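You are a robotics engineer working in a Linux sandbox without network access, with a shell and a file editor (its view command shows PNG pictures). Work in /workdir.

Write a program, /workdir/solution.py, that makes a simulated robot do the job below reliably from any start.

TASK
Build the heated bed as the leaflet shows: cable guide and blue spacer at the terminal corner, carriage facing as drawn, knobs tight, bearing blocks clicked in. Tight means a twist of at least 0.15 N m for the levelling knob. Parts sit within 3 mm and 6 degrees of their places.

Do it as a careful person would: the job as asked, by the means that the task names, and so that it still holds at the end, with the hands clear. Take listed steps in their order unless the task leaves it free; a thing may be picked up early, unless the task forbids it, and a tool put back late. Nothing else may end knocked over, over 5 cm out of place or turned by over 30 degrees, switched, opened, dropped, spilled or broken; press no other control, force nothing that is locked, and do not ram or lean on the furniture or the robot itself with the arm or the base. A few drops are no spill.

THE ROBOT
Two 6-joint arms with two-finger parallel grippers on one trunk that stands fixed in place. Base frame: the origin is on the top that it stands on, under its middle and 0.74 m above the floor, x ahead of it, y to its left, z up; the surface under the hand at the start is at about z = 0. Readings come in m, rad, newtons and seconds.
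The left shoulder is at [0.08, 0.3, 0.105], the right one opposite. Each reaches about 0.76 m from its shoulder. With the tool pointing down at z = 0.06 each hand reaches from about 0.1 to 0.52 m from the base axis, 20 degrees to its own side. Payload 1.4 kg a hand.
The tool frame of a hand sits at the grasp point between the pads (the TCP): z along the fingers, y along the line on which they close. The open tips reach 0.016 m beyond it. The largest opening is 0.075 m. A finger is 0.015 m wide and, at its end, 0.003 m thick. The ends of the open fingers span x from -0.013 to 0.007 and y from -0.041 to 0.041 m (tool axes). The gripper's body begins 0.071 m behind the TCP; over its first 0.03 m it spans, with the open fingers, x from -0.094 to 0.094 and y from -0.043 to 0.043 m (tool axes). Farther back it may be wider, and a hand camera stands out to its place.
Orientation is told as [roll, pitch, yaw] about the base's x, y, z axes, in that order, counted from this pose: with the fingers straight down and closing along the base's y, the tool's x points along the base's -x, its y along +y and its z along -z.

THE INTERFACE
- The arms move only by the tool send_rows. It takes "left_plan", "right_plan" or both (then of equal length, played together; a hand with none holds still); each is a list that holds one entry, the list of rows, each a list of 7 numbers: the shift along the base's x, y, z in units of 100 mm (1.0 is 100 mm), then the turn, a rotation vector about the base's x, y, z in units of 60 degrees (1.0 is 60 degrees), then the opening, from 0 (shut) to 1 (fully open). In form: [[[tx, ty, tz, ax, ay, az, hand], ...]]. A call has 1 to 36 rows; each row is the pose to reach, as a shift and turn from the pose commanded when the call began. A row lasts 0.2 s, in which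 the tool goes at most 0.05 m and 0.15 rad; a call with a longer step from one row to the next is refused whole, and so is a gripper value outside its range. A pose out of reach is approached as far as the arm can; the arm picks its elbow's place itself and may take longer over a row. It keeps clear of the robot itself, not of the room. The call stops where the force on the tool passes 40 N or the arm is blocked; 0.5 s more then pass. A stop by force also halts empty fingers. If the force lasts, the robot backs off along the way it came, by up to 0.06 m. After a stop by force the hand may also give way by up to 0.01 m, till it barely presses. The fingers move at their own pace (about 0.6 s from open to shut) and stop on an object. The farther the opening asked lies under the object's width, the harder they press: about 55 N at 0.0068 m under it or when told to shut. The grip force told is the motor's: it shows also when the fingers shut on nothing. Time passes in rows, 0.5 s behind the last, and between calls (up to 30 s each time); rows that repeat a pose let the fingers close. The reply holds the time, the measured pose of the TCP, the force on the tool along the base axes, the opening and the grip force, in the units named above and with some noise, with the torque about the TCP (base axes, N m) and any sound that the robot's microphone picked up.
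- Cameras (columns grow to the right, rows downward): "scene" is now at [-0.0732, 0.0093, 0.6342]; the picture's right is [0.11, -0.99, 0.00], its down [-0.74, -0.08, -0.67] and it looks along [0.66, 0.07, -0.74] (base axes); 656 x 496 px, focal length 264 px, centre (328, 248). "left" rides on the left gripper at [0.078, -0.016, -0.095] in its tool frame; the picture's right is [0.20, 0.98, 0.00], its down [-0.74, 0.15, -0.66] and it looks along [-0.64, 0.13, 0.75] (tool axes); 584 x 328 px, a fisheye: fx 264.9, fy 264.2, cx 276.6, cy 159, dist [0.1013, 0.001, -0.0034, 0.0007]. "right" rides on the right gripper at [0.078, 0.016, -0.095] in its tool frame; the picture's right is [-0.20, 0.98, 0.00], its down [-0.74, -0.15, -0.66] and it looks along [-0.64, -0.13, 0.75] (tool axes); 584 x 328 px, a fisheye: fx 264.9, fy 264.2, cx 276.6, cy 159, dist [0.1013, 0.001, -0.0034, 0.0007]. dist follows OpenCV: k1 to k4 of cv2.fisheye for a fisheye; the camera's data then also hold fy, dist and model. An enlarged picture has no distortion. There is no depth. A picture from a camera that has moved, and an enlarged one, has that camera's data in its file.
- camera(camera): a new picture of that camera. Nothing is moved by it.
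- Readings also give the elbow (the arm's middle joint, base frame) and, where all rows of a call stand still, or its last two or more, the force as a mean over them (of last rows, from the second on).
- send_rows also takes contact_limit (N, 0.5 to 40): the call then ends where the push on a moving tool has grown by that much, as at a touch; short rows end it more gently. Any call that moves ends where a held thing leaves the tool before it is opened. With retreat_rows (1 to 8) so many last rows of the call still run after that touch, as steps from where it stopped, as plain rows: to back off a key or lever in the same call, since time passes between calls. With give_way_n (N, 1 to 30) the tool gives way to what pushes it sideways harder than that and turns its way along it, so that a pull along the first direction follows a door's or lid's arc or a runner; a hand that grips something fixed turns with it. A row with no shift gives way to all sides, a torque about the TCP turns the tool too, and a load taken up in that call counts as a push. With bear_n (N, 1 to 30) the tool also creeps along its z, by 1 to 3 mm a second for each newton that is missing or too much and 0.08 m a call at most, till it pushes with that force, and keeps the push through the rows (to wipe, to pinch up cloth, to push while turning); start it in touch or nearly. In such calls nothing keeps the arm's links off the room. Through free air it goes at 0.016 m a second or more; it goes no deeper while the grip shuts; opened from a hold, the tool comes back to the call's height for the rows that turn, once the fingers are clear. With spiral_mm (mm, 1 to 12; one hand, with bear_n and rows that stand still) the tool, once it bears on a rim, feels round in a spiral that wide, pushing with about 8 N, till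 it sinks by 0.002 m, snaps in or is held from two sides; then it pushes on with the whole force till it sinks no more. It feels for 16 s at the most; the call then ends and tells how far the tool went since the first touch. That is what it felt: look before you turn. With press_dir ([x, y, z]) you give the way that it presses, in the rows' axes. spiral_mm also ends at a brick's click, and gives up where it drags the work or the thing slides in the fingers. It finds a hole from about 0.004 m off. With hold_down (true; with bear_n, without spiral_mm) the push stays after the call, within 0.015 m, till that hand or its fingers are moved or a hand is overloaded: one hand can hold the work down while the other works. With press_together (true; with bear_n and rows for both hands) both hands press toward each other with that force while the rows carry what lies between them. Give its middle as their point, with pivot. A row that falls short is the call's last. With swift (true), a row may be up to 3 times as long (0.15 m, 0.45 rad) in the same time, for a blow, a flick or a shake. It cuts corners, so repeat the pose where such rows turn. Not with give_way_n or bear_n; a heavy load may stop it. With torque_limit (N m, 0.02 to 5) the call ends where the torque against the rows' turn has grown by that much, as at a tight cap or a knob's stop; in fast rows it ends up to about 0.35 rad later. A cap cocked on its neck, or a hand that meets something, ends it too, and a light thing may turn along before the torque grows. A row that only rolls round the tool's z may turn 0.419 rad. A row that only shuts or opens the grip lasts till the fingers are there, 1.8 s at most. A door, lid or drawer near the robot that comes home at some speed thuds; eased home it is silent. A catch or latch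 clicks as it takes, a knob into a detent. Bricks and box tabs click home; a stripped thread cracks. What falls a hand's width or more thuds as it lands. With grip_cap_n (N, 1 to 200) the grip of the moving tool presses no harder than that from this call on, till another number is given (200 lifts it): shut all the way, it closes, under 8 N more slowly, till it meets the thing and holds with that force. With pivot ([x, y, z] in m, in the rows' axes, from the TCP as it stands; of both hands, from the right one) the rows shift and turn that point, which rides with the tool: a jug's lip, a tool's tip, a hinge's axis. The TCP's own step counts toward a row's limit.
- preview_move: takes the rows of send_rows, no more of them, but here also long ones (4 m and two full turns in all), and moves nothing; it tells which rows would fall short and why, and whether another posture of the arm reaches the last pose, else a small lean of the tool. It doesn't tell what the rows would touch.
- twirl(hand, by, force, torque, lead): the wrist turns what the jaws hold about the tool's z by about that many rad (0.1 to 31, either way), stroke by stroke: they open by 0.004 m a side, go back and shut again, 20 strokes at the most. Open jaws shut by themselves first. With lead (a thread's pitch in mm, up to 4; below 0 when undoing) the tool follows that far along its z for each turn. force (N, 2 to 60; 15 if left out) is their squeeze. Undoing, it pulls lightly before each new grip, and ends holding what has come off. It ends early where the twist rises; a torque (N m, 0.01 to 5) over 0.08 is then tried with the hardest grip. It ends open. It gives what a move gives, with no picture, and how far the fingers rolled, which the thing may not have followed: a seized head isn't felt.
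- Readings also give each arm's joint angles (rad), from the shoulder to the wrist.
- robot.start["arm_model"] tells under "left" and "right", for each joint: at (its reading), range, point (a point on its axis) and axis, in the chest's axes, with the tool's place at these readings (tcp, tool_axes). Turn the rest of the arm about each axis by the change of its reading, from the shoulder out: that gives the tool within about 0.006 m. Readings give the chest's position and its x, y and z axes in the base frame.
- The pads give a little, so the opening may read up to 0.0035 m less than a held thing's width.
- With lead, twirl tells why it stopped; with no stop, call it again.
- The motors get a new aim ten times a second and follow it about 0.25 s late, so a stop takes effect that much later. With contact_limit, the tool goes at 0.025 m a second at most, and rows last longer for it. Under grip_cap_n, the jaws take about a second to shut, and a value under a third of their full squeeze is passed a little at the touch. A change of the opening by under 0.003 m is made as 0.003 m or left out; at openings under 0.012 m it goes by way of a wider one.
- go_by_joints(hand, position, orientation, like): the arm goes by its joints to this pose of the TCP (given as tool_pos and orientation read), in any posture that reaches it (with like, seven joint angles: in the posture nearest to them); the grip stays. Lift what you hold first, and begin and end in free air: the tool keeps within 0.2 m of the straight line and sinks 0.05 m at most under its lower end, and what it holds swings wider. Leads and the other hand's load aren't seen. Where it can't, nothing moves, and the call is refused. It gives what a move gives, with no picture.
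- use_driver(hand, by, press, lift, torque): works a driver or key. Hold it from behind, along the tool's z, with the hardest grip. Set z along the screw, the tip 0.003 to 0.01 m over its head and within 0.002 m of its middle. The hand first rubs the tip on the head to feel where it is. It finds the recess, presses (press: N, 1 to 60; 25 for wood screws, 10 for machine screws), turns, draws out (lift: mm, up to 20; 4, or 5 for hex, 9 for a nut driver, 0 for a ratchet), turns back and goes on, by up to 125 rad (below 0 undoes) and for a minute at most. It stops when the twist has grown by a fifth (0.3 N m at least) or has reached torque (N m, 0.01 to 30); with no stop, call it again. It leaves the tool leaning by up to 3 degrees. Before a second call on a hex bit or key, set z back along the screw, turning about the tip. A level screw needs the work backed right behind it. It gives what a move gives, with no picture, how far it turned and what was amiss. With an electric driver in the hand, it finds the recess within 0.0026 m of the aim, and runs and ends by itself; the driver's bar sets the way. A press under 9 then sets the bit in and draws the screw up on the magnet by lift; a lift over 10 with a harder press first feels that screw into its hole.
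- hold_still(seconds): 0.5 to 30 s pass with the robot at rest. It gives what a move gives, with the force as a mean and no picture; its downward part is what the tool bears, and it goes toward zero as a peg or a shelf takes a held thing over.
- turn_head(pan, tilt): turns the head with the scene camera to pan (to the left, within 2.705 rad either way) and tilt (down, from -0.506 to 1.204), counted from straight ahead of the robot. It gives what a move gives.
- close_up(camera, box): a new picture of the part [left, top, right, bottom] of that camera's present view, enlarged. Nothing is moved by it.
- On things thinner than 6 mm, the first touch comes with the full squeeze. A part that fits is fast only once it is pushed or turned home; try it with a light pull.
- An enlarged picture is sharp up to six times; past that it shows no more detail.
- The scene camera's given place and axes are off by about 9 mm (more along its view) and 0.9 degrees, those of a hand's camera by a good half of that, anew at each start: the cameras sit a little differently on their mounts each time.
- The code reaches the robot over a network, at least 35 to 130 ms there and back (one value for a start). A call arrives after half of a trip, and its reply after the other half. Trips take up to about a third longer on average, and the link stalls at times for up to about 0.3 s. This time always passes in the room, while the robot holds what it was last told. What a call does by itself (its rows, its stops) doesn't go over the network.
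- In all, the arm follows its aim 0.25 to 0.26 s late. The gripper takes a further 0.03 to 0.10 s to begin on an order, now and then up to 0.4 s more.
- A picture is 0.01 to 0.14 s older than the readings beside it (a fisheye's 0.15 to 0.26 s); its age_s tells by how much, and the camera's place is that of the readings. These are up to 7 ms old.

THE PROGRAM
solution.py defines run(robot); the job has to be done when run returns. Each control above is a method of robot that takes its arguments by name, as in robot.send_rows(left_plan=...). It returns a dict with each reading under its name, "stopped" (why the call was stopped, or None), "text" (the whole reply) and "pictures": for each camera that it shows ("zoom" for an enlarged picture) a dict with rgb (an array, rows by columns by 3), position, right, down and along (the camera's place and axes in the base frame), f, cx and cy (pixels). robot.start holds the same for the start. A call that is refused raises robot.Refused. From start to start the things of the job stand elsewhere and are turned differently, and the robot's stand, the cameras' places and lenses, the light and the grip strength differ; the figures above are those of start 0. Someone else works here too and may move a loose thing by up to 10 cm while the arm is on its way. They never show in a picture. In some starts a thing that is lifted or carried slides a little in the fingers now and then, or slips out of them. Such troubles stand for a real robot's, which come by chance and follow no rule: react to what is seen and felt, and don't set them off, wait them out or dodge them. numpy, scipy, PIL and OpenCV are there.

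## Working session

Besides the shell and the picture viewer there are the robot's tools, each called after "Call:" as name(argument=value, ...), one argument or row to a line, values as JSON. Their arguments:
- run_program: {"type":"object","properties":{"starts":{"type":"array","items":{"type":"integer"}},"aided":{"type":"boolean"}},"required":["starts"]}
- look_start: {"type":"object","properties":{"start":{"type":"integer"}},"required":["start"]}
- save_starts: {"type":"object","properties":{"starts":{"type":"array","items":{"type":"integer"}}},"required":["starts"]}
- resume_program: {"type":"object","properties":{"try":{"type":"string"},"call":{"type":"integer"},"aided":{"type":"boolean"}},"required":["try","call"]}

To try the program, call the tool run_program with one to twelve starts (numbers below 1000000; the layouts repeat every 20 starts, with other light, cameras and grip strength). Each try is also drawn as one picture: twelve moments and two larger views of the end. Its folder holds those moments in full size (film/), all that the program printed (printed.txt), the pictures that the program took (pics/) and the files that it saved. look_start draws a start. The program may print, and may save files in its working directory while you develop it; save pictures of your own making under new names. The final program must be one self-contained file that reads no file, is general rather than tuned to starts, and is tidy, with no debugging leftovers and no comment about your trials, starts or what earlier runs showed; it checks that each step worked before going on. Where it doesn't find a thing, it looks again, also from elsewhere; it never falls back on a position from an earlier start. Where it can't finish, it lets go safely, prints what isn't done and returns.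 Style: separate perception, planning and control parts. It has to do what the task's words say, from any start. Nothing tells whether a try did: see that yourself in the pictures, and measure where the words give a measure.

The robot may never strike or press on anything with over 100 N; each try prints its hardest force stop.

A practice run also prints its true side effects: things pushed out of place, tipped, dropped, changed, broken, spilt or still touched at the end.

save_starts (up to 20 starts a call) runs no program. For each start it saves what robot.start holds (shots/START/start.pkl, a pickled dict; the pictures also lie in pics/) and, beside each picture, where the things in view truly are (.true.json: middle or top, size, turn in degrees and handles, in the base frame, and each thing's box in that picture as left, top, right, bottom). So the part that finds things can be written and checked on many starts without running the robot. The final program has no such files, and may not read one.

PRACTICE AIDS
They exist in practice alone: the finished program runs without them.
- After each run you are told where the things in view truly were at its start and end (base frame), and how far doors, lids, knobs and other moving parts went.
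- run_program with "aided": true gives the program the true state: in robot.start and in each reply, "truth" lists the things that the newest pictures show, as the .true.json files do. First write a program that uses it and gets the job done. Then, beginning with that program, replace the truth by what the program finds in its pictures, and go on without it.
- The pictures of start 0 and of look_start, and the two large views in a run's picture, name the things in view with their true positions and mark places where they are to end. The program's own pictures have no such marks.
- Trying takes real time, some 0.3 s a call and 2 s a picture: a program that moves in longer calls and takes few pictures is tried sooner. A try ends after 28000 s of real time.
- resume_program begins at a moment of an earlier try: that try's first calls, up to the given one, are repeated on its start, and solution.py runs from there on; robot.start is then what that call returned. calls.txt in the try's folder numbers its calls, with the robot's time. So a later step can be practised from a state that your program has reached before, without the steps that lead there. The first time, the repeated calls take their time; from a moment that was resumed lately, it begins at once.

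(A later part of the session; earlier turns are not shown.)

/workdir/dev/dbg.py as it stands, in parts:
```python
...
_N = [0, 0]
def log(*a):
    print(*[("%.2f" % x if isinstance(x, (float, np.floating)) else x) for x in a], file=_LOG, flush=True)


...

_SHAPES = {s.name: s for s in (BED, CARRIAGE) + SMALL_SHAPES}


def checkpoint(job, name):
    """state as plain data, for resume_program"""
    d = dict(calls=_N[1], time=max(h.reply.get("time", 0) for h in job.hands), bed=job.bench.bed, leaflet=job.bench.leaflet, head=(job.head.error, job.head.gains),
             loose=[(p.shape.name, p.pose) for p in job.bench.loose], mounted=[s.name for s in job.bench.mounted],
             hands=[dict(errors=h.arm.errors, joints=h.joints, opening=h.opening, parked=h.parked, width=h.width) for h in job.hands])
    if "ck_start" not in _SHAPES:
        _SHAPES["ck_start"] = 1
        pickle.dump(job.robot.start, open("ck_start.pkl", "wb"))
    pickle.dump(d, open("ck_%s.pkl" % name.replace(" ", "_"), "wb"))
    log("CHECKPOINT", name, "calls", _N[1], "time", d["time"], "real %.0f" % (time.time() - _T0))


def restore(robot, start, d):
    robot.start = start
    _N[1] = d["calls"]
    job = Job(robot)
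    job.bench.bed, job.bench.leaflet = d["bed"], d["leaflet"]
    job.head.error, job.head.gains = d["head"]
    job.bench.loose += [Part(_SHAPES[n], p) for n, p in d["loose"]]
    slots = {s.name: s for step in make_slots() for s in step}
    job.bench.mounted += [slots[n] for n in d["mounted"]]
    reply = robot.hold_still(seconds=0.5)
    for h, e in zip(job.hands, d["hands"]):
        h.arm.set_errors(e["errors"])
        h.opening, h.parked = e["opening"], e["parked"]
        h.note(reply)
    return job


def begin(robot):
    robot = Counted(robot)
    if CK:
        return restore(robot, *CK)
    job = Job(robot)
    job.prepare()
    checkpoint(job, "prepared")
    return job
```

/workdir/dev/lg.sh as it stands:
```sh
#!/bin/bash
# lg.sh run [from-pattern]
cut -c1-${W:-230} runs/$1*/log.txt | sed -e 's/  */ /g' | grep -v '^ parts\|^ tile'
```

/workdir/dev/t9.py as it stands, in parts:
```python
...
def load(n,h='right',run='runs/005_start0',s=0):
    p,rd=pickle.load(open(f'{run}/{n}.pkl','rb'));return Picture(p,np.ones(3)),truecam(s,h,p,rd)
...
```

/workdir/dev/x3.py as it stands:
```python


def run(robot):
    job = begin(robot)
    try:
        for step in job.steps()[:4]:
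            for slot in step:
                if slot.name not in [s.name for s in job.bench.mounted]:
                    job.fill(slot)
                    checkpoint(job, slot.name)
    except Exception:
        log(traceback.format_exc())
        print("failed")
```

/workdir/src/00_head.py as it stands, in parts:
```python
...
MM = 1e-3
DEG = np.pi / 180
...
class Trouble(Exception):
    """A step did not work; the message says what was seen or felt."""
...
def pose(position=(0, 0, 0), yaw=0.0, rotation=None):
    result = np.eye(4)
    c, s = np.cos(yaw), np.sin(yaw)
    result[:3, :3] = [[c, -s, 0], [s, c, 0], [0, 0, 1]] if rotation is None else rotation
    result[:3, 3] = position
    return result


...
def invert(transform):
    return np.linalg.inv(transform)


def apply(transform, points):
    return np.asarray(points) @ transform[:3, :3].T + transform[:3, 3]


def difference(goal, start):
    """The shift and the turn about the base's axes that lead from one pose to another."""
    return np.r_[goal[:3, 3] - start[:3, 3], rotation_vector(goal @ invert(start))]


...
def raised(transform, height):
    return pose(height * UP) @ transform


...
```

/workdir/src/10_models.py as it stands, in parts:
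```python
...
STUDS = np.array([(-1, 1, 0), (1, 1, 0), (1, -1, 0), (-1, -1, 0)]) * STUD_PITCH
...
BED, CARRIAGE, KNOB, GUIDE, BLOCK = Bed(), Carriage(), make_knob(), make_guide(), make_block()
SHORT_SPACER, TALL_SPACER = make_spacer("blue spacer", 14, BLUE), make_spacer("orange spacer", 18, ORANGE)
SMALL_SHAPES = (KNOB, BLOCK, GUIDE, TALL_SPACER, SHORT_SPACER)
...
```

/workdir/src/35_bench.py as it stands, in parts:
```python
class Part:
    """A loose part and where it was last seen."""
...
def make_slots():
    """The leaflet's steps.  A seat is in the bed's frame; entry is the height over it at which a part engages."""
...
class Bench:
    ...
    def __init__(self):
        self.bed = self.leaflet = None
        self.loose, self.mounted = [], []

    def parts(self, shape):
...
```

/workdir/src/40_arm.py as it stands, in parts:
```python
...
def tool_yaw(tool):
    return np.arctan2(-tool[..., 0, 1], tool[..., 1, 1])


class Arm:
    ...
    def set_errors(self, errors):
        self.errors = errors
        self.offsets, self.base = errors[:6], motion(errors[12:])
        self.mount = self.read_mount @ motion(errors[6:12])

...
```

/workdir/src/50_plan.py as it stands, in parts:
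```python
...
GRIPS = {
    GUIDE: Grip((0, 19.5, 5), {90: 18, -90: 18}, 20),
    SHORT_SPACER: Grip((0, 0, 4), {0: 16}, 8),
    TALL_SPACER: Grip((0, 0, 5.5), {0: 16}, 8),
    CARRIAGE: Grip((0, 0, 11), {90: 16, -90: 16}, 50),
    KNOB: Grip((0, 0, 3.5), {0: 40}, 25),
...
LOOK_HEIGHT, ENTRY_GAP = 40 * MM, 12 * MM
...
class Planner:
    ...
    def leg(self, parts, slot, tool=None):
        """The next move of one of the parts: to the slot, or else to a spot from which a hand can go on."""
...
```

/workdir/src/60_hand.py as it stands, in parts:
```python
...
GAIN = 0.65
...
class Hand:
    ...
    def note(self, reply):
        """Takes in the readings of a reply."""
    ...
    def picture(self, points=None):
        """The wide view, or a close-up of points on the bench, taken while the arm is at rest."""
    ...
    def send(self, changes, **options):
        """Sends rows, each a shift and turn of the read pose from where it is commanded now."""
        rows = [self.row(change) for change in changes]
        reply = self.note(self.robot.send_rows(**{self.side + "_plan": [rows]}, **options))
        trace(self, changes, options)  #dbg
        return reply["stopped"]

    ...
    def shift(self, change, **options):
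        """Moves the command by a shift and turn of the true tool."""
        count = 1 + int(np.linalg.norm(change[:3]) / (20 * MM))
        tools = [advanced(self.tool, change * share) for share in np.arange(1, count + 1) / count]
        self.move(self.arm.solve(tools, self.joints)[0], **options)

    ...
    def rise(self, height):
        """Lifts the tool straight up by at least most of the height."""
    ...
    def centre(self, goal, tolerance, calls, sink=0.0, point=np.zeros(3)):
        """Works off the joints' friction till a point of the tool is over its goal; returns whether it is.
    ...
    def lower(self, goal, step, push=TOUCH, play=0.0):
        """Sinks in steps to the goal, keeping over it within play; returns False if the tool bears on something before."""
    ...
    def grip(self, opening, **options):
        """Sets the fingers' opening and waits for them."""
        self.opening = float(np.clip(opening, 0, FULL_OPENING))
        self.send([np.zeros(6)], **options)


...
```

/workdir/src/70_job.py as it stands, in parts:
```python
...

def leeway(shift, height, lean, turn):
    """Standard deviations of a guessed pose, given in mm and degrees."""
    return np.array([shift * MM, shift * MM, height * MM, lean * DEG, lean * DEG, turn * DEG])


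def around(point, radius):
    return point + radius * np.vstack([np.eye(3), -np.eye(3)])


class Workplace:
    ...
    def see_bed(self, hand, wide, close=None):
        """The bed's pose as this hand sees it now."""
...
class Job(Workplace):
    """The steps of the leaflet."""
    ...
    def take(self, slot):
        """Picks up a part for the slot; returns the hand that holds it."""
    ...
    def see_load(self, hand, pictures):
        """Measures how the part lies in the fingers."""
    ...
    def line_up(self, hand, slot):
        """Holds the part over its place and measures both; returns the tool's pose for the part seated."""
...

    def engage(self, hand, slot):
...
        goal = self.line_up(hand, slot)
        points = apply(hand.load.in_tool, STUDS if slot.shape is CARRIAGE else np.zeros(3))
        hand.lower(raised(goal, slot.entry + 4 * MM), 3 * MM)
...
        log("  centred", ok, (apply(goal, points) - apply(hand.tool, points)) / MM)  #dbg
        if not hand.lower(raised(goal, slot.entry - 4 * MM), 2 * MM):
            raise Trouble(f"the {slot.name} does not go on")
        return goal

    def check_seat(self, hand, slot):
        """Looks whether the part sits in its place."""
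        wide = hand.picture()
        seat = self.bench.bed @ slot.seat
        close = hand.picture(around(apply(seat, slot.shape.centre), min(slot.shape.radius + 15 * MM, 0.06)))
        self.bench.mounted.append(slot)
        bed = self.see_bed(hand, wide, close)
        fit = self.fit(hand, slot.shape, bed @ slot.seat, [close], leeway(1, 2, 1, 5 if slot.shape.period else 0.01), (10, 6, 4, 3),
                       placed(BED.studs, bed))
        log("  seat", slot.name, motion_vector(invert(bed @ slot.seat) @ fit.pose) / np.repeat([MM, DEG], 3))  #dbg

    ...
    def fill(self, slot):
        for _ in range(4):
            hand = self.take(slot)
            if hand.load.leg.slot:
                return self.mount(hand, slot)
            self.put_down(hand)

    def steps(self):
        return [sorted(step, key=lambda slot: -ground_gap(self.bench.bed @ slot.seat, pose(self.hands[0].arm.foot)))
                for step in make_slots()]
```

View /workdir/pics/m.png

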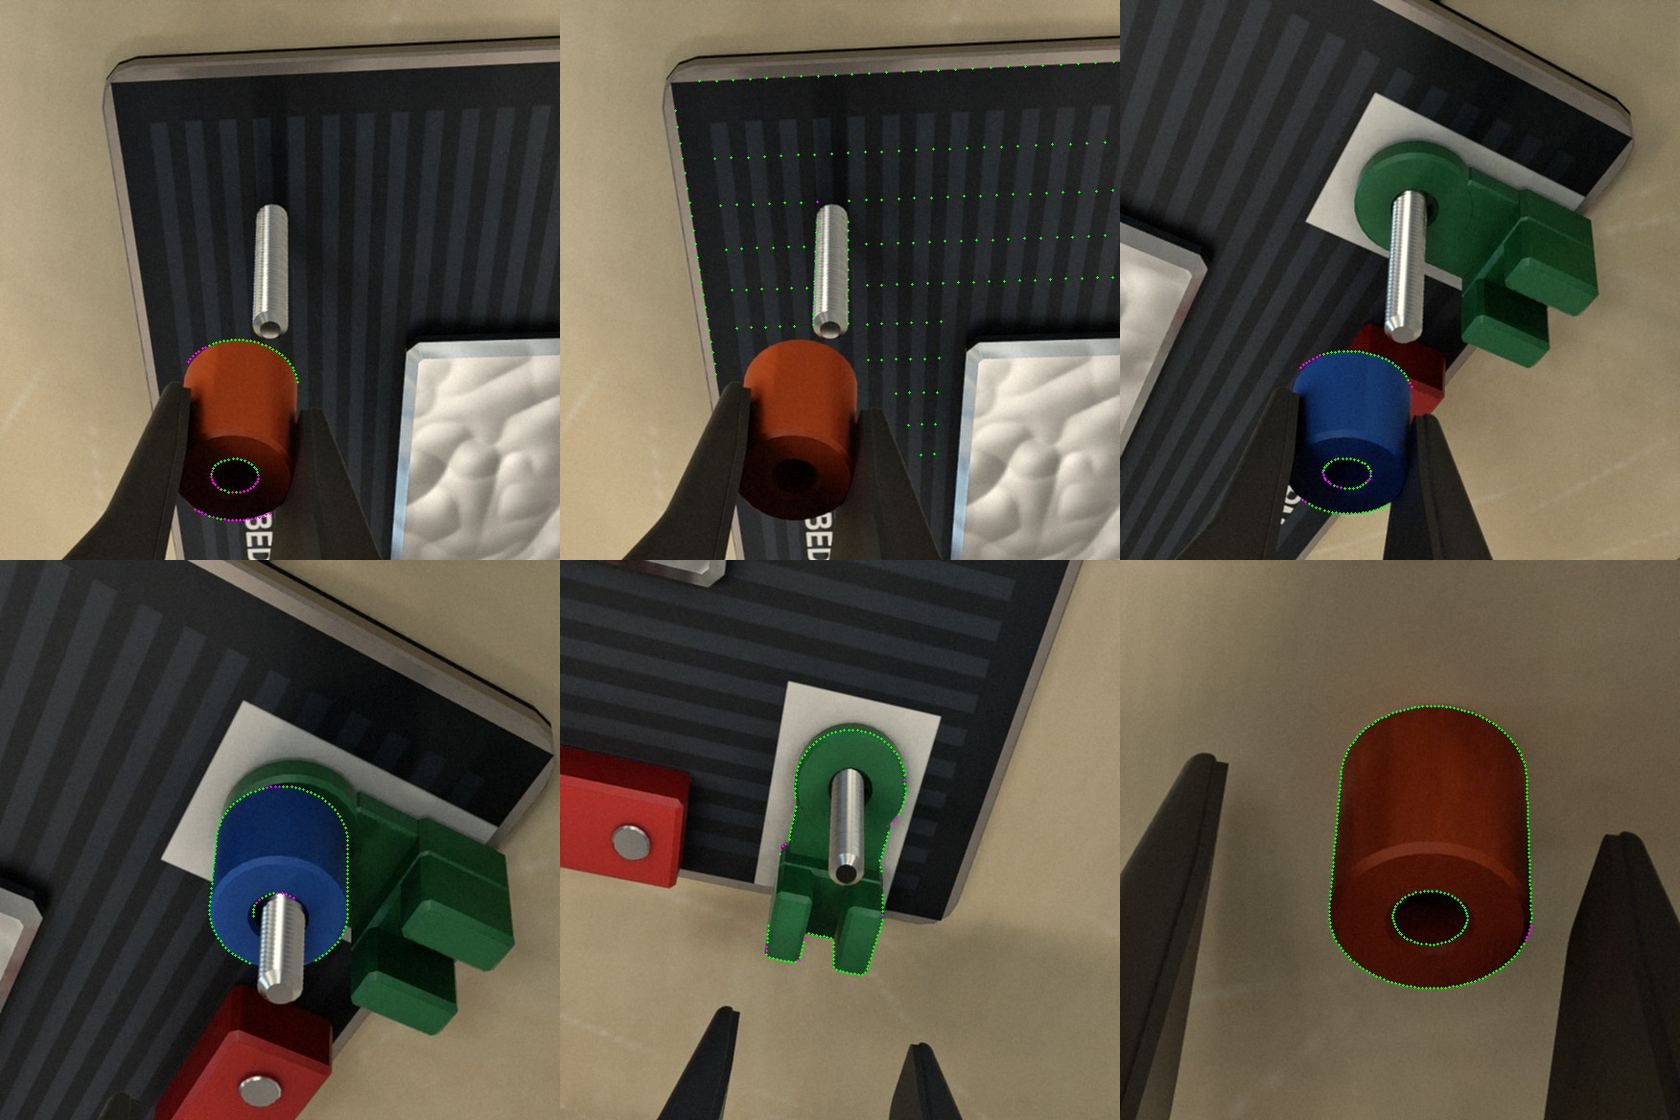

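```bash
cd /workdir && head -c 900 shots/0/pics/000_scene.true.json; echo; python3 - <<'EOF'
p='/workdir/dev/dbg.py'; s=open(p).read()
a=s.index('_SHAPES = {'); b=s.index('def begin(')
s=s[:a]+'''_SHAPES = {s.name: s for s in (BED, CARRIAGE) + SMALL_SHAPES}
_SAVED = []


def _pack(x, job):
    if isinstance(x, Shape):
        return ("@shape", x.name)
    if isinstance(x, Arm):
        return ("@arm", [h.arm for h in job.hands].index(x))
    if isinstance(x, Part):
        return ("@part", x.shape.name, x.pose)
    if isinstance(x, Slot):
        return ("@slot", x.name)
    if isinstance(x, tuple) and hasattr(x, "_fields"):
        return ("@nt", type(x).__name__, [_pack(v, job) for v in x])
    return x


def _unpack(x, job):
    if isinstance(x, tuple) and x and isinstance(x[0], str):
        if x[0] == "@shape":
            return _SHAPES[x[1]]
        if x[0] == "@arm":
            return job.hands[x[1]].arm
        if x[0] == "@part":
            return Part(_SHAPES[x[1]], x[2])
        if x[0] == "@slot":
            return slot_named(job, x[1])
        if x[0] == "@nt":
            return globals()[x[1]](*[_unpack(v, job) for v in x[2]])
    return x


def slot_named(job, name):
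    return next(s for step in job.bench.steps for s in step if s.name == name)


def checkpoint(job, name):
    """state as plain data, for resume_program"""
    d = dict(calls=_N[1], time=max(h.reply.get("time", 0) for h in job.hands), bed=job.bench.bed, leaflet=job.bench.leaflet, head=(job.head.error, job.head.gains),
             loose=[(p.shape.name, p.pose) for p in job.bench.loose], mounted=[s.name for s in job.bench.mounted],
             hands=[dict(errors=h.arm.errors, joints=h.joints, opening=h.opening, parked=h.parked, width=h.width, load=_pack(h.load, job)) for h in job.hands])
    if not _SAVED:
        _SAVED.append(1)
        pickle.dump(job.robot.start, open("ck_start.pkl", "wb"))
    pickle.dump(d, open("ck_%s.pkl" % name.replace(" ", "_"), "wb"))
    log("CHECKPOINT", name, "calls", _N[1], "time", d["time"], "real %.0f" % (time.time() - _T0))


def restore(robot, start, d):
    reply = robot.start
    robot.start = start
    _N[1] = d["calls"]
    job = Job(robot)
    job.bench.bed, job.bench.leaflet = d["bed"], d["leaflet"]
    job.head.error, job.head.gains = d["head"]
    job.bench.loose += [Part(_SHAPES[n], p) for n, p in d["loose"]]
    job.bench.mounted += [slot_named(job, n) for n in d["mounted"]]
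    reply = robot.hold_still(seconds=0.5)
    for h, e in zip(job.hands, d["hands"]):
        h.arm.set_errors(e["errors"])
        h.opening, h.parked, h.load = e["opening"], e["parked"], _unpack(e.get("load"), job)
        h.note(reply)
    return job


'''+s[b:]
open(p,'w').write(s)
p='/workdir/src/35_bench.py'; s=open(p).read()
s=s.replace('''        self.loose, self.mounted = [], []
''','''        self.steps, self.loose, self.mounted = make_slots(), [], []
''')
open(p,'w').write(s)
p='/workdir/src/70_job.py'; s=open(p).read()
s=s.replace('for step in make_slots()]','for step in self.bench.steps]')
open(p,'w').write(s)
EOF
cat > dev/x5.py <<'EOF'


def run(robot):
    job = begin(robot)
    try:
        slot = slot_named(job, "orange spacer 3")
        GRIPS[TALL_SPACER] = GRIPS[TALL_SPACER]._replace(squeeze=4)
        hand = job.take(slot)
        checkpoint(job, "held")
        for squeeze in (4, 10):
            hand.grip(0, grip_cap_n=squeeze)
            goal = job.line_up(hand, slot)
            point = apply(hand.load.in_tool, np.zeros(3))
            for dx, dy in ((0, 0), (1, 0), (-1, 0), (0, 1), (0, -1), (2, 0), (-2, 0), (0, 2), (0, -2)):
                g = goal.copy()
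                g[:3, 3] += pose(yaw=tool_yaw(goal))[:3, :3] @ np.array([dx, dy, 0]) * MM
                hand.lower(raised(g, slot.entry + 4 * MM), 3 * MM)
                hand.centre(raised(g, slot.entry + 2 * MM), 0.4 * MM, 6, 0.5 * MM, point)
                rec = []
                for k in range(14):
                    miss = difference(raised(g, slot.entry - 4 * MM), hand.tool)
                    off = pose(yaw=-tool_yaw(goal))[:3, :3] @ (apply(hand.tool, point) - apply(goal, point)) / MM - [0, 0, slot.entry / MM]
                    rec.append("(%.1f %.1f %.1f F%.0f w%.1f)" % (*off, hand.force[2], hand.width / MM))
                    if miss[2] > -0.7 * MM or hand.force[2] > 7:
                        break
                    hand.shift(np.r_[GAIN * miss[:2], -2 * MM, GAIN * miss[3:]])
                log("TRIAL", squeeze, dx, dy, "IN" if miss[2] > -0.7 * MM else "STALL", " ".join(rec))
                hand.rise(14 * MM)
                held = apply(hand.tool @ hand.load.in_tool, slot.shape.hull.corners)
                job.see_load(hand, [hand.picture(np.vstack([held, around(apply(job.bench.bed, slot.seat[:3, 3]), 0.025)]))])
    except Exception:
        log(traceback.format_exc())
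        print("failed")
EOF
python3 dev/build.py dev/x5.py runs/016_start0/ck_blue_spacer.pkl; tail -3 runs/016_start0/calls.txt
```

```text
{"time_s": 0.0, "things": [{"name": "heated bed", "centre": [0.337, 0.079, 0.017], "size": [0.22, 0.22, 0.034], "yaw": -98.0, "tilt": 0, "foot_top_z": [0.0, 0.034], "box": [277, 250, 371, 329]}, {"name": "cable guide", "centre": [0.261, -0.076, 0.009], "size": [0.018, 0.035, 0.017], "yaw": -102.0, "tilt": 0, "foot_top_z": [0.0, 0.017], "box": [379, 305, 388, 321]}, {"name": "short spacer", "centre": [0.184, -0.162, 0.007], "size": [0.016, 0.015, 0.014], "yaw": -26.0, "tilt": 0, "foot_top_z": [0.0, 0.014], "box": [417, 343, 426, 351]}, {"name": "tall spacer", "centre": [0.236, -0.205, 0.009], "size": [0.016, 0.015, 0.018], "yaw": 34.0, "tilt": 0, "foot_top_z": [0.0, 0.018], "box": [433, 323, 441, 332]}, {"name": "tall spacer", "centre": [0.212, -0.121, 0.009], "size": [0.016, 0.015, 0.018], "yaw": -67.0, "tilt": 0, "foot_top_z": [0.0, 0.018], "box": [399, 329, 407, 338]}, {"name": "tall s
resume at call 134 of runs/016_start0
1875 lines
161 157.3 s send_rows
162 158.1 s send_rows
163 158.9 s send_rows
```

Call:
resume_program(
  try="016_start0",
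  call=134,
)

```text
start 0: the program ran to its end; ended at 381 s after 350 calls; force stops 0; side effects: hb spacer2 is still touched; picture: runs/017_start0/film.png
truly, at the start (base frame, m): heated bed middle [0.337, 0.079, 0.017], turned -98.0 degrees; cable guide middle [0.261, -0.076, 0.009], turned -102.0 degrees; short spacer middle [0.184, -0.162, 0.007], turned -26.0 degrees; tall spacer middle [0.236, -0.205, 0.009], turned 34.0 degrees; tall spacer middle [0.212, -0.121, 0.009], turned -67.0 degrees; tall spacer middle [0.301, -0.198, 0.009], turned 10.0 degrees; bed carriage middle [0.301, 0.373, 0.014], turned 91.0 degrees; levelling knob middle [0.306, -0.289, 0.007], turned -72.0 degrees; levelling knob middle [0.456, -0.113, 0.007], turned -100.0 degrees; levelling knob middle [0.389, -0.098, 0.007], turned -151.0 degrees; levelling knob middle [0.384, -0.204, 0.007], turned 29.0 degrees; bearing block middle [0.496, -0.182, 0.013], turned 165.0 degrees; bearing block middle [0.563, -0.173, 0.013], turned 79.0 degrees; bearing block middle [0.61, -0.293, 0.013], turned 43.0 degrees; leaflet middle [0.619, 0.09, 0.133], turned -90.0 degrees
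truly, at the end (base frame, m): heated bed middle [0.337, 0.079, 0.017], turned -98.0 degrees; cable guide middle [0.441, 0.151, 0.013], turned -97.0 degrees; tall spacer middle [0.236, -0.205, 0.009], turned 34.0 degrees; tall spacer middle [0.264, 0.173, 0.061], turned -107.0 degrees; tall spacer middle [0.301, -0.198, 0.009], turned 10.0 degrees; bed carriage middle [0.301, 0.373, 0.014], turned 91.0 degrees; levelling knob middle [0.306, -0.289, 0.007], turned -72.0 degrees; levelling knob middle [0.456, -0.113, 0.007], turned -100.0 degrees; levelling knob middle [0.389, -0.098, 0.007], turned -151.0 degrees; levelling knob middle [0.384, -0.204, 0.007], turned 29.0 degrees; bearing block middle [0.496, -0.182, 0.013], turned 165.0 degrees; bearing block middle [0.563, -0.173, 0.013], turned 79.0 degrees; bearing block middle [0.61, -0.293, 0.013], turned 43.0 degrees; filament guide middle [0.235, -0.802, 0.045], turned -90.0 degrees; leaflet middle [0.619, 0.09, 0.133], turned -90.0 degrees; spool roller middle [0.235, -0.854, 0.02], turned 0.0 degrees
```

```bash
cd /workdir && W=400 dev/lg.sh 017 | grep "TRIAL\|in tool\|CHECK\|grip_cap\|heated"
```

```text
 .149 t147.6 l n1 d[0. 0. 0.] at[ 217.04 -140.77 22.53] y-75.0 F[ 1.8 -3.6 0.5] w15.3/4 Tz-0.03 {'grip_cap_n': 4} 
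CHECKPOINT held calls 150 time 148.50 real 55
 .151 t149.5 l n1 d[0. 0. 0.] at[ 217.78 -141.41 38.63] y-74.8 F[ 0.2 0.4 -2.1] w15.3/4 Tz-0.04 {'grip_cap_n': 4} 
 in tool [0.5 -0.1 18.4 | 104.9 172.7] -> [0.9 -0.3 18.4 | 104.8 172.6]
 fit heated bed ['d005'] [343.9 57.3 0.0 | -98.1 0.0] -> [343.8 58.2 -1.2 | -98.1 0.4] 0.99 296 [0.09 0.07 0.14]
 fit heated bed ['d006', 'd007'] [343.8 58.2 -1.2 | -98.1 0.4] -> [343.8 58.3 -1.2 | -98.1 0.3] 1.00 612 [0.04 0.03 0.06]
TRIAL 4 0 0 IN (-0.3 -0.2 3.5 F0 w15.3) (0.3 0.1 2.4 F2 w15.3) (0.1 -0.5 0.4 F2 w15.3) (0.3 0.1 -1.2 F2 w15.3) (0.4 -0.2 -3.4 F2 w15.4)
 in tool [0.9 -0.3 18.4 | 104.8 172.6] -> [1.1 -0.3 18.2 | 104.8 172.6]
TRIAL 4 1 0 STALL (1.5 0.2 1.5 F1 w15.4) (1.1 -0.2 -0.1 F4 w15.4) (1.4 -0.3 -0.1 F4 w15.4) (0.8 -0.3 -0.2 F6 w15.4) (1.4 -0.3 -0.4 F6 w15.4) (1.4 -0.2 -0.5 F8 w15.4)
 in tool [1.1 -0.3 18.2 | 104.8 172.6] -> [1.1 -0.3 18.1 | 104.9 172.7]
TRIAL 4 -1 0 IN (-0.9 0.3 3.4 F1 w15.4) (-1.2 0.4 2.2 F1 w15.4) (-0.9 0.2 -0.5 F2 w15.4) (-1.0 -0.3 -1.9 F2 w15.4) (-0.9 0.2 -3.3 F2 w15.4) (-1.1 0.3 -6.2 F1 w15.4)
 in tool [1.1 -0.3 18.1 | 104.9 172.7] -> [1.2 -0.3 17.9 | 104.9 172.7]
TRIAL 4 0 1 IN (-0.3 1.2 4.5 F0 w15.4) (-0.1 1.0 3.6 F2 w15.4) (0.4 0.5 1.3 F2 w15.4) (0.5 0.7 -0.0 F2 w15.4) (0.2 0.1 -2.9 F2 w15.4) (0.5 0.7 -5.0 F2 w15.4)
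 in tool [1.2 -0.3 17.9 | 104.9 172.7] -> [1.2 -0.2 18.0 | 104.9 172.8]
TRIAL 4 0 -1 IN (-0.3 -0.7 3.2 F0 w15.4) (0.4 0.2 2.4 F2 w15.4) (0.1 -1.1 0.4 F0 w15.4) (0.7 -0.1 -0.3 F2 w15.4) (0.0 -0.4 -2.3 F0 w15.4) (0.0 -0.4 -3.2 F1 w15.4) (-0.2 -0.7 -6.1 F2 w15.4)
 in tool [1.2 -0.2 18.0 | 104.9 172.8] -> [1.1 -0.2 18.2 | 104.9 172.7]
TRIAL 4 2 0 STALL (2.1 -0.1 1.9 F0 w15.4) (2.8 0.5 1.0 F1 w15.4) (2.2 0.7 0.1 F0 w15.4) (2.1 0.7 -0.1 F3 w15.4) (2.1 0.7 -0.3 F4 w15.4) (2.5 0.6 -0.3 F6 w15.4) (2.1 0.8 -0.7 F8 w15.4)
 in tool [1.1 -0.2 18.2 | 104.9 172.7] -> [1.2 -0.3 18.0 | 104.9 172.7]
TRIAL 4 -2 0 STALL (-1.8 0.1 1.9 F2 w15.4) (-2.4 -0.5 -0.2 F4 w15.4) (-2.4 -0.5 -0.3 F5 w15.4) (-2.4 -0.5 -0.5 F6 w15.4) (-2.5 -0.4 -0.5 F6 w15.4) (-2.5 -0.4 -0.6 F8 w15.4)
 in tool [1.2 -0.3 18.0 | 104.9 172.7] -> [1.2 -0.3 17.9 | 104.9 172.7]
TRIAL 4 0 2 STALL (0.0 1.8 2.2 F2 w15.4) (0.2 2.3 0.1 F2 w15.4) (-0.1 2.1 -0.2 F3 w15.4) (-0.1 2.1 -0.3 F7 w15.4)
 in tool [1.2 -0.3 17.9 | 104.9 172.7] -> [1.2 -0.2 17.9 | 104.9 172.8]
TRIAL 4 0 -2 IN (0.1 -2.6 1.4 F2 w15.4) (0.3 -1.6 0.5 F1 w15.4) (0.2 -1.6 -0.4 F3 w15.4) (0.6 -1.6 -0.4 F4 w15.4) (0.5 -1.6 -0.5 F6 w15.4) (0.0 -1.6 -0.5 F6 w15.4) (0.2 -1.0 -4.3 F4 w15.4)
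 in tool [1.2 -0.2 17.9 | 104.9 172.8] -> [1.2 -0.3 17.8 | 104.9 172.8]
 .319 t267.7 l n1 d[0. 0. 0.] at[271.69 155.32 68.28] y-113.2 F[-1.3 0.9 -2.9] w15.1/10 Tz0.00 {'grip_cap_n': 10} 
 in tool [1.2 -0.3 17.8 | 104.9 172.8] -> [1.2 -0.2 18.0 | 104.9 172.8]
 fit heated bed ['d018'] [343.8 58.3 0.0 | -98.1 0.0] -> [343.3 58.3 -1.4 | -98.0 0.4] 1.00 294 [0.09 0.07 0.14]
 fit heated bed ['d019', 'd020'] [343.3 58.3 -1.4 | -98.0 0.4] -> [343.2 58.4 -1.4 | -98.0 0.3] 0.99 623 [0.04 0.03 0.06]
TRIAL 10 0 0 IN (0.1 -0.0 3.5 F3 w15.1) (0.1 0.3 2.0 F1 w15.1) (0.0 0.1 0.1 F2 w15.1) (0.0 0.1 -0.0 F4 w15.1) (-0.1 0.0 -0.2 F5 w15.1) (-0.8 -0.2 -5.6 F2 w15.1)
 in tool [1.2 -0.2 18.0 | 104.9 172.8] -> [1.2 -0.2 17.8 | 104.9 172.7]
TRIAL 10 1 0 STALL (1.0 -0.1 3.0 F0 w15.1) (1.2 0.6 1.6 F2 w15.1) (1.1 0.2 0.5 F4 w15.1) (1.4 0.1 0.5 F5 w15.1) (0.9 0.3 0.3 F8 w15.1)
 in tool [1.2 -0.2 17.8 | 104.9 172.7] -> [1.2 -0.2 18.0 | 104.9 172.7]
TRIAL 10 -1 0 IN (-0.6 0.5 -0.4 F1 w15.1) (-0.5 0.7 -0.5 F1 w15.1) (-0.5 0.5 -1.7 F2 w15.1) (-1.3 0.8 -3.9 F1 w15.1)
 in tool [1.2 -0.2 18.0 | 104.9 172.7] -> [1.3 -0.2 17.7 | 104.9 172.9]
TRIAL 10 0 1 STALL (0.3 1.1 3.9 F1 w15.1) (-0.6 1.1 2.6 F1 w15.1) (-0.1 0.7 1.1 F1 w15.1) (-0.1 1.2 0.6 F2 w15.1) (0.1 1.0 0.5 F5 w15.1) (-0.0 1.0 0.4 F6 w15.1) (0.0 1.0 0.2 F7 w15.1)
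 in tool [1.3 -0.2 17.7 | 104.9 172.9] -> [1.3 -0.3 17.7 | 104.9 172.9]
TRIAL 10 0 -1 IN (-0.0 -0.8 3.9 F2 w15.1) (0.4 -0.6 1.4 F1 w15.1) (0.1 -0.6 -0.0 F3 w15.1) (0.1 -0.7 -0.3 F2 w15.1) (-0.1 -0.5 -0.5 F4 w15.1) (-0.2 -0.9 -6.2 F2 w15.1)
 in tool [1.3 -0.3 17.7 | 104.9 172.9] -> [1.3 -0.3 17.6 | 104.9 173.1]
TRIAL 10 2 0 STALL (2.1 -0.6 1.6 F2 w15.1) (2.2 0.8 1.3 F2 w15.1) (2.5 0.3 0.3 F4 w15.1) (1.9 0.4 0.3 F4 w15.1) (2.1 0.5 0.2 F7 w15.1) (2.4 0.3 0.1 F7 w15.1)
 in tool [1.3 -0.3 17.6 | 104.9 173.1] -> [1.4 -0.3 17.6 | 104.9 173.0]
TRIAL 10 -2 0 IN (-2.4 0.0 1.8 F1 w15.1) (-2.4 0.9 0.3 F2 w15.1) (-1.3 0.7 -0.1 F5 w15.1) (-2.2 0.7 -0.2 F4 w15.1) (-2.2 0.7 -0.3 F6 w15.1) (-2.3 -0.9 -5.6 F2 w15.1)
 in tool [1.4 -0.3 17.6 | 104.9 173.0] -> [1.3 -0.3 17.6 | 104.9 173.1]
TRIAL 10 0 2 STALL (0.1 0.9 0.6 F3 w15.1) (-0.1 1.2 0.2 F5 w15.1) (-0.5 1.2 0.2 F6 w15.1) (-0.4 1.2 0.2 F6 w15.1) (-0.2 1.3 -0.0 F8 w15.1)
 in tool [1.3 -0.3 17.6 | 104.9 173.1] -> [1.4 -0.3 17.4 | 104.9 173.0]
TRIAL 10 0 -2 STALL (-0.1 -1.9 2.6 F2 w15.1) (-0.2 -2.6 0.8 F1 w15.1) (0.2 -2.2 0.2 F6 w15.1) (0.2 -2.1 0.1 F5 w15.1) (0.2 -2.1 -0.1 F9 w15.1)
 in tool [1.4 -0.3 17.4 | 104.9 173.0] -> [1.4 -0.3 17.4 | 104.9 173.1]
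```

```bash
cd /workdir && sed -i 's/Grip((0, 0, 4), {0: 16}, 8)/Grip((0, 0, 4), {0: 16}, 4)/; s/Grip((0, 0, 5.5), {0: 16}, 8)/Grip((0, 0, 5.5), {0: 16}, 4)/' src/50_plan.py && cat > dev/x5.py <<'EOF'


def run(robot):
    job = begin(robot)
    try:
        slot = slot_named(job, "orange spacer 3")
        hand = job.hands[1]
        goal = job.line_up(hand, slot)
        point = apply(hand.load.in_tool, np.zeros(3))
        off = lambda: pose(yaw=-tool_yaw(goal))[:3, :3] @ (apply(hand.tool, point) - apply(goal, point)) / MM - [0, 0, slot.entry / MM]
        for mode in ("own", "built"):
            for dx, dy in ((2, 0), (0, 2), (-2.5, 0), (1.5, -2.5)):
                g = goal.copy()
                g[:3, 3] += pose(yaw=tool_yaw(goal))[:3, :3] @ np.array([dx, dy, 0]) * MM
                hand.lower(raised(g, slot.entry + 4 * MM), 3 * MM)
                hand.centre(raised(g, slot.entry + 2 * MM), 0.5 * MM, 4, 0.5 * MM, point)
                ok = hand.lower(raised(g, slot.entry - 4 * MM), 2 * MM, 4.5)
                log("TRIAL", mode, dx, dy, ok, off(), hand.force)
                t0 = hand.reply["time"]
                if not ok and mode == "built":
                    hand.send([np.zeros(6)] * 2, bear_n=4, spiral_mm=4, press_dir=[0, 0, -1])
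                    log("TRIAL   ->", off(), hand.force, hand.reply["time"] - t0, hand.reply["stopped"])
                elif not ok:
                    for radius in (2.5, 4, 5.5):
                        a = np.arange(1, 13) * 30 * DEG
                        hand.send([np.r_[radius * MM * np.cos(t), radius * MM * np.sin(t), 0, 0, 0, 0] for t in a] + [np.zeros(6)])
                        log("TRIAL   ->", radius, off(), hand.force, hand.reply["time"] - t0)
                        if off()[2] < -2:
                            break
                hand.rise(max(14 * MM, 12 * MM - off()[2] * MM))
                held = apply(hand.tool @ hand.load.in_tool, slot.shape.hull.corners)
                job.see_load(hand, [hand.picture(np.vstack([held, around(apply(job.bench.bed, slot.seat[:3, 3]), 0.025)]))])
                goal = job.see_bed(hand, hand.picture()) @ invert(job.bench.bed) @ job.bench.bed @ invert(job.bench.bed) @ goal if False else goal
        job.see_bed(hand, hand.picture())
    except Exception:
        log(traceback.format_exc())
        print("failed")
EOF
python3 dev/build.py dev/x5.py runs/017_start0/ck_held.pkl
```

```text
resume at call 150 of runs/017_start0
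1879 lines
```

Call:
resume_program(
  try="017_start0",
  call=150,
)

```text
start 0: the program ran to its end; ended at 254 s after 114 calls; force stops 0; side effects: hb spacer2 is still touched; picture: runs/018_start0/film.png
truly, at the start (base frame, m): heated bed middle [0.337, 0.079, 0.017], turned -98.0 degrees; cable guide middle [0.261, -0.076, 0.009], turned -102.0 degrees; short spacer middle [0.184, -0.162, 0.007], turned -26.0 degrees; tall spacer middle [0.236, -0.205, 0.009], turned 34.0 degrees; tall spacer middle [0.212, -0.121, 0.009], turned -67.0 degrees; tall spacer middle [0.301, -0.198, 0.009], turned 10.0 degrees; bed carriage middle [0.301, 0.373, 0.014], turned 91.0 degrees; levelling knob middle [0.306, -0.289, 0.007], turned -72.0 degrees; levelling knob middle [0.456, -0.113, 0.007], turned -100.0 degrees; levelling knob middle [0.389, -0.098, 0.007], turned -151.0 degrees; levelling knob middle [0.384, -0.204, 0.007], turned 29.0 degrees; bearing block middle [0.496, -0.182, 0.013], turned 165.0 degrees; bearing block middle [0.563, -0.173, 0.013], turned 79.0 degrees; bearing block middle [0.61, -0.293, 0.013], turned 43.0 degrees; leaflet middle [0.619, 0.09, 0.133], turned -90.0 degrees
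truly, at the end (base frame, m): heated bed middle [0.337, 0.079, 0.017], turned -98.0 degrees; cable guide middle [0.442, 0.151, 0.013], turned -97.0 degrees; short spacer middle [0.433, 0.152, 0.015], turned -34.0 degrees; tall spacer middle [0.236, -0.205, 0.009], turned 34.0 degrees; tall spacer middle [0.266, 0.176, 0.063], turned -113.0 degrees; tall spacer middle [0.301, -0.198, 0.009], turned 10.0 degrees; bed carriage middle [0.301, 0.373, 0.014], turned 91.0 degrees; levelling knob middle [0.306, -0.289, 0.007], turned -72.0 degrees; levelling knob middle [0.456, -0.113, 0.007], turned -100.0 degrees; levelling knob middle [0.389, -0.098, 0.007], turned -151.0 degrees; levelling knob middle [0.384, -0.204, 0.007], turned 29.0 degrees; bearing block middle [0.496, -0.182, 0.013], turned 165.0 degrees; bearing block middle [0.563, -0.173, 0.013], turned 79.0 degrees; bearing block middle [0.61, -0.293, 0.013], turned 43.0 degrees; filament guide middle [0.235, -0.802, 0.045], turned -90.0 degrees; leaflet middle [0.619, 0.09, 0.133], turned -90.0 degrees
failed
```

```bash
cd /workdir && W=500 dev/lg.sh 018 | grep "TRIAL\|in tool\|CHECK\|spiral\|heated\|Trace\|Error"
```

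```text
 in tool [0.5 -0.1 18.4 | 104.9 172.7] -> [0.8 -0.3 18.6 | 104.8 172.5]
 fit heated bed ['d002'] [343.9 57.3 0.0 | -98.1 0.0] -> [344.0 58.3 -1.3 | -98.1 0.3] 0.99 299 [0.1 0.06 0.14]
 fit heated bed ['d003', 'd004'] [344.0 58.3 -1.3 | -98.1 0.3] -> [344.0 58.4 -1.3 | -98.1 0.3] 1.00 619 [0.04 0.03 0.06]
TRIAL own 2 0 False [ 2.28 0.08 -0.34] [ 0.6 -1. 5.5]
TRIAL -> 2.50 [ 1.83 0.07 -0.46] [ 0.8 -0.7 6.5] 3.10
TRIAL -> 4 [ 1.88 0.43 -0.56] [ 1.2 -1.4 6.7] 6.30
TRIAL -> 5.50 [ 3.34 0.03 -1.7 ] [ 1.9 -2.8 5.9] 9.50
 in tool [0.8 -0.3 18.6 | 104.8 172.5] -> [1.0 -0.3 17.2 | 104.8 170.7]
TRIAL own 0 2 False [-0.19 2.28 -1.41] [ 0.3 -0.4 7.2]
TRIAL -> 2.50 [-0.58 2.43 -1.23] [-0.4 0. 6.2] 3.10
TRIAL -> 4 [ 0.56 2.34 -2.99] [ 2.8 -2.5 4.1] 6.30
 in tool [1.0 -0.3 17.2 | 104.8 170.7] -> [0.1 -0.3 16.2 | 104.8 170.4]
TRIAL own -2.50 0 False [-2.61 -0.08 -2.99] [ 1.2 -1.2 5.6]
TRIAL -> 2.50 [-2.62 -0.05 -3.03] [ 0.7 -0.8 4.1] 3.20
 in tool [0.1 -0.3 16.2 | 104.8 170.4] -> [0.1 -0.3 15.9 | 104.7 170.7]
TRIAL own 1.50 -2.50 True [ 1.7 -2.85 -3.36] [-3.7 1.7 0.8]
 in tool [0.1 -0.3 15.9 | 104.7 170.7] -> [0.1 -0.3 15.8 | 104.8 170.9]
TRIAL built 2 0 True [ 1.89 -0.1 -3.42] [-1.1 -0.8 4.4]
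 in tool [0.1 -0.3 15.8 | 104.8 170.9] -> [0.3 -0.3 15.5 | 104.8 171.2]
TRIAL built 0 2 True [ 0.24 1.32 -3.57] [1.3 0.5 2.5]
 in tool [0.3 -0.3 15.5 | 104.8 171.2] -> [0.4 -0.3 15.3 | 104.9 171.2]
TRIAL built -2.50 0 False [-2.97 -0.09 -3.1 ] [0.3 0.5 4.9]
 .261 t252.7 l n2 d[0. 0. 0.] at[273.57 157.27 34.63] y-112.5 F[-0.1 -0.7 0.3] w15.1/4 Tz0.01 {'bear_n': 4, 'spiral_mm': 4, 'press_dir': [0, 0, -1]} stopped in row 2 (left hand): it sank and bears again, or is held from two sides; the commanded pose is now the measured one ['the left tool went since the first touch: [0.0005, -0.0012, -0.0144]', 'stopped in row 2 (left hand): it sank and bears again, or is held from two sides; the commanded pose is now the measured one']
TRIAL -> [ -1.7 0.11 -17.16] [-0.1 -0.7 0.3] 11.30 stopped in row 2 (left hand): it sank and bears again, or is held from two sides; the commanded pose is now the measured one
Traceback (most recent call last):
```

```bash
cd /workdir && python3 - <<'EOF'
p='/workdir/src/70_job.py'; s=open(p).read()
a=s.index('    def engage(self'); b=s.index('    def check_seat(')
s=s[:a]+'''    def engage(self, hand, slot):
        """Lowers the part till it has entered its place; returns the tool's pose for the part seated."""
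        for aside in ENTRY_PROBES:
            goal = self.line_up(hand, slot)
            goal[:3, 3] += apply(pose(yaw=tool_yaw(goal)), np.r_[aside, 0] * MM)
            points = apply(hand.load.in_tool, STUDS if slot.shape is CARRIAGE else np.zeros(3))
            hand.lower(raised(goal, slot.entry + 4 * MM), 3 * MM)
            ok = hand.centre(raised(goal, slot.entry + 2 * MM), 0.55 * MM, 6, 0.5 * MM, points)
            log("  centred", ok, ((apply(goal, points) - apply(hand.tool, points)) / MM).ravel())  #dbg
            if hand.lower(raised(goal, slot.entry - 4 * MM), 2 * MM):
                return goal
            log("  STALL", ((apply(goal, points) - apply(hand.tool, points)) / MM).ravel())  #dbg
            hand.rise(ENTRY_GAP)
        raise Trouble(f"the {slot.name} does not go on")

'''+s[b:]
s=s.replace('''

def leeway(''','''# Where a part is tried over its place, in mm along and across the hand's heading.
ENTRY_PROBES = ((0, 0), (0, 0), (-1, 0), (1, 0), (0, -1), (0, 1), (-2, 0), (2, 0))


def leeway(''',1)
s=s.replace('''            if hand.load.leg.slot:
''','''            checkpoint(self, "held " + slot.name)  #dbg
            if hand.load.leg.slot:
''')
open(p,'w').write(s)
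EOF
python3 dev/build.py dev/x3.py runs/016_start0/ck_blue_spacer.pkl
```

```text
resume at call 134 of runs/016_start0
1862 lines
```

Call:
resume_program(
  try="016_start0",
  call=134,
)

```text
start 0: the program ran to its end; ended at 319 s after 214 calls; force stops 0; side effects: none; picture: runs/019_start0/film.png
truly, at the start (base frame, m): heated bed middle [0.337, 0.079, 0.017], turned -98.0 degrees; cable guide middle [0.261, -0.076, 0.009], turned -102.0 degrees; short spacer middle [0.184, -0.162, 0.007], turned -26.0 degrees; tall spacer middle [0.236, -0.205, 0.009], turned 34.0 degrees; tall spacer middle [0.212, -0.121, 0.009], turned -67.0 degrees; tall spacer middle [0.301, -0.198, 0.009], turned 10.0 degrees; bed carriage middle [0.301, 0.373, 0.014], turned 91.0 degrees; levelling knob middle [0.306, -0.289, 0.007], turned -72.0 degrees; levelling knob middle [0.456, -0.113, 0.007], turned -100.0 degrees; levelling knob middle [0.389, -0.098, 0.007], turned -151.0 degrees; levelling knob middle [0.384, -0.204, 0.007], turned 29.0 degrees; bearing block middle [0.496, -0.182, 0.013], turned 165.0 degrees; bearing block middle [0.563, -0.173, 0.013], turned 79.0 degrees; bearing block middle [0.61, -0.293, 0.013], turned 43.0 degrees; leaflet middle [0.619, 0.09, 0.133], turned -90.0 degrees
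truly, at the end (base frame, m): heated bed middle [0.337, 0.079, 0.017], turned -98.0 degrees; cable guide middle [0.442, 0.151, 0.013], turned -97.0 degrees; short spacer middle [0.433, 0.152, 0.015], turned -35.0 degrees; tall spacer middle [0.241, 0.007, 0.013], turned 103.0 degrees; tall spacer middle [0.265, 0.175, 0.013], turned -106.0 degrees; tall spacer middle [0.409, -0.017, 0.013], turned 47.0 degrees; bed carriage middle [0.337, 0.079, 0.036], turned -98.0 degrees; levelling knob middle [0.306, -0.289, 0.007], turned -72.0 degrees; levelling knob middle [0.456, -0.113, 0.007], turned -100.0 degrees; levelling knob middle [0.389, -0.098, 0.007], turned -151.0 degrees; levelling knob middle [0.384, -0.204, 0.007], turned 29.0 degrees; bearing block middle [0.496, -0.182, 0.013], turned 165.0 degrees; bearing block middle [0.563, -0.173, 0.013], turned 79.0 degrees; bearing block middle [0.61, -0.293, 0.013], turned 43.0 degrees; leaflet middle [0.619, 0.09, 0.133], turned -90.0 degrees; filament guide middle [0.235, -0.802, 0.045], turned -90.0 degrees
```

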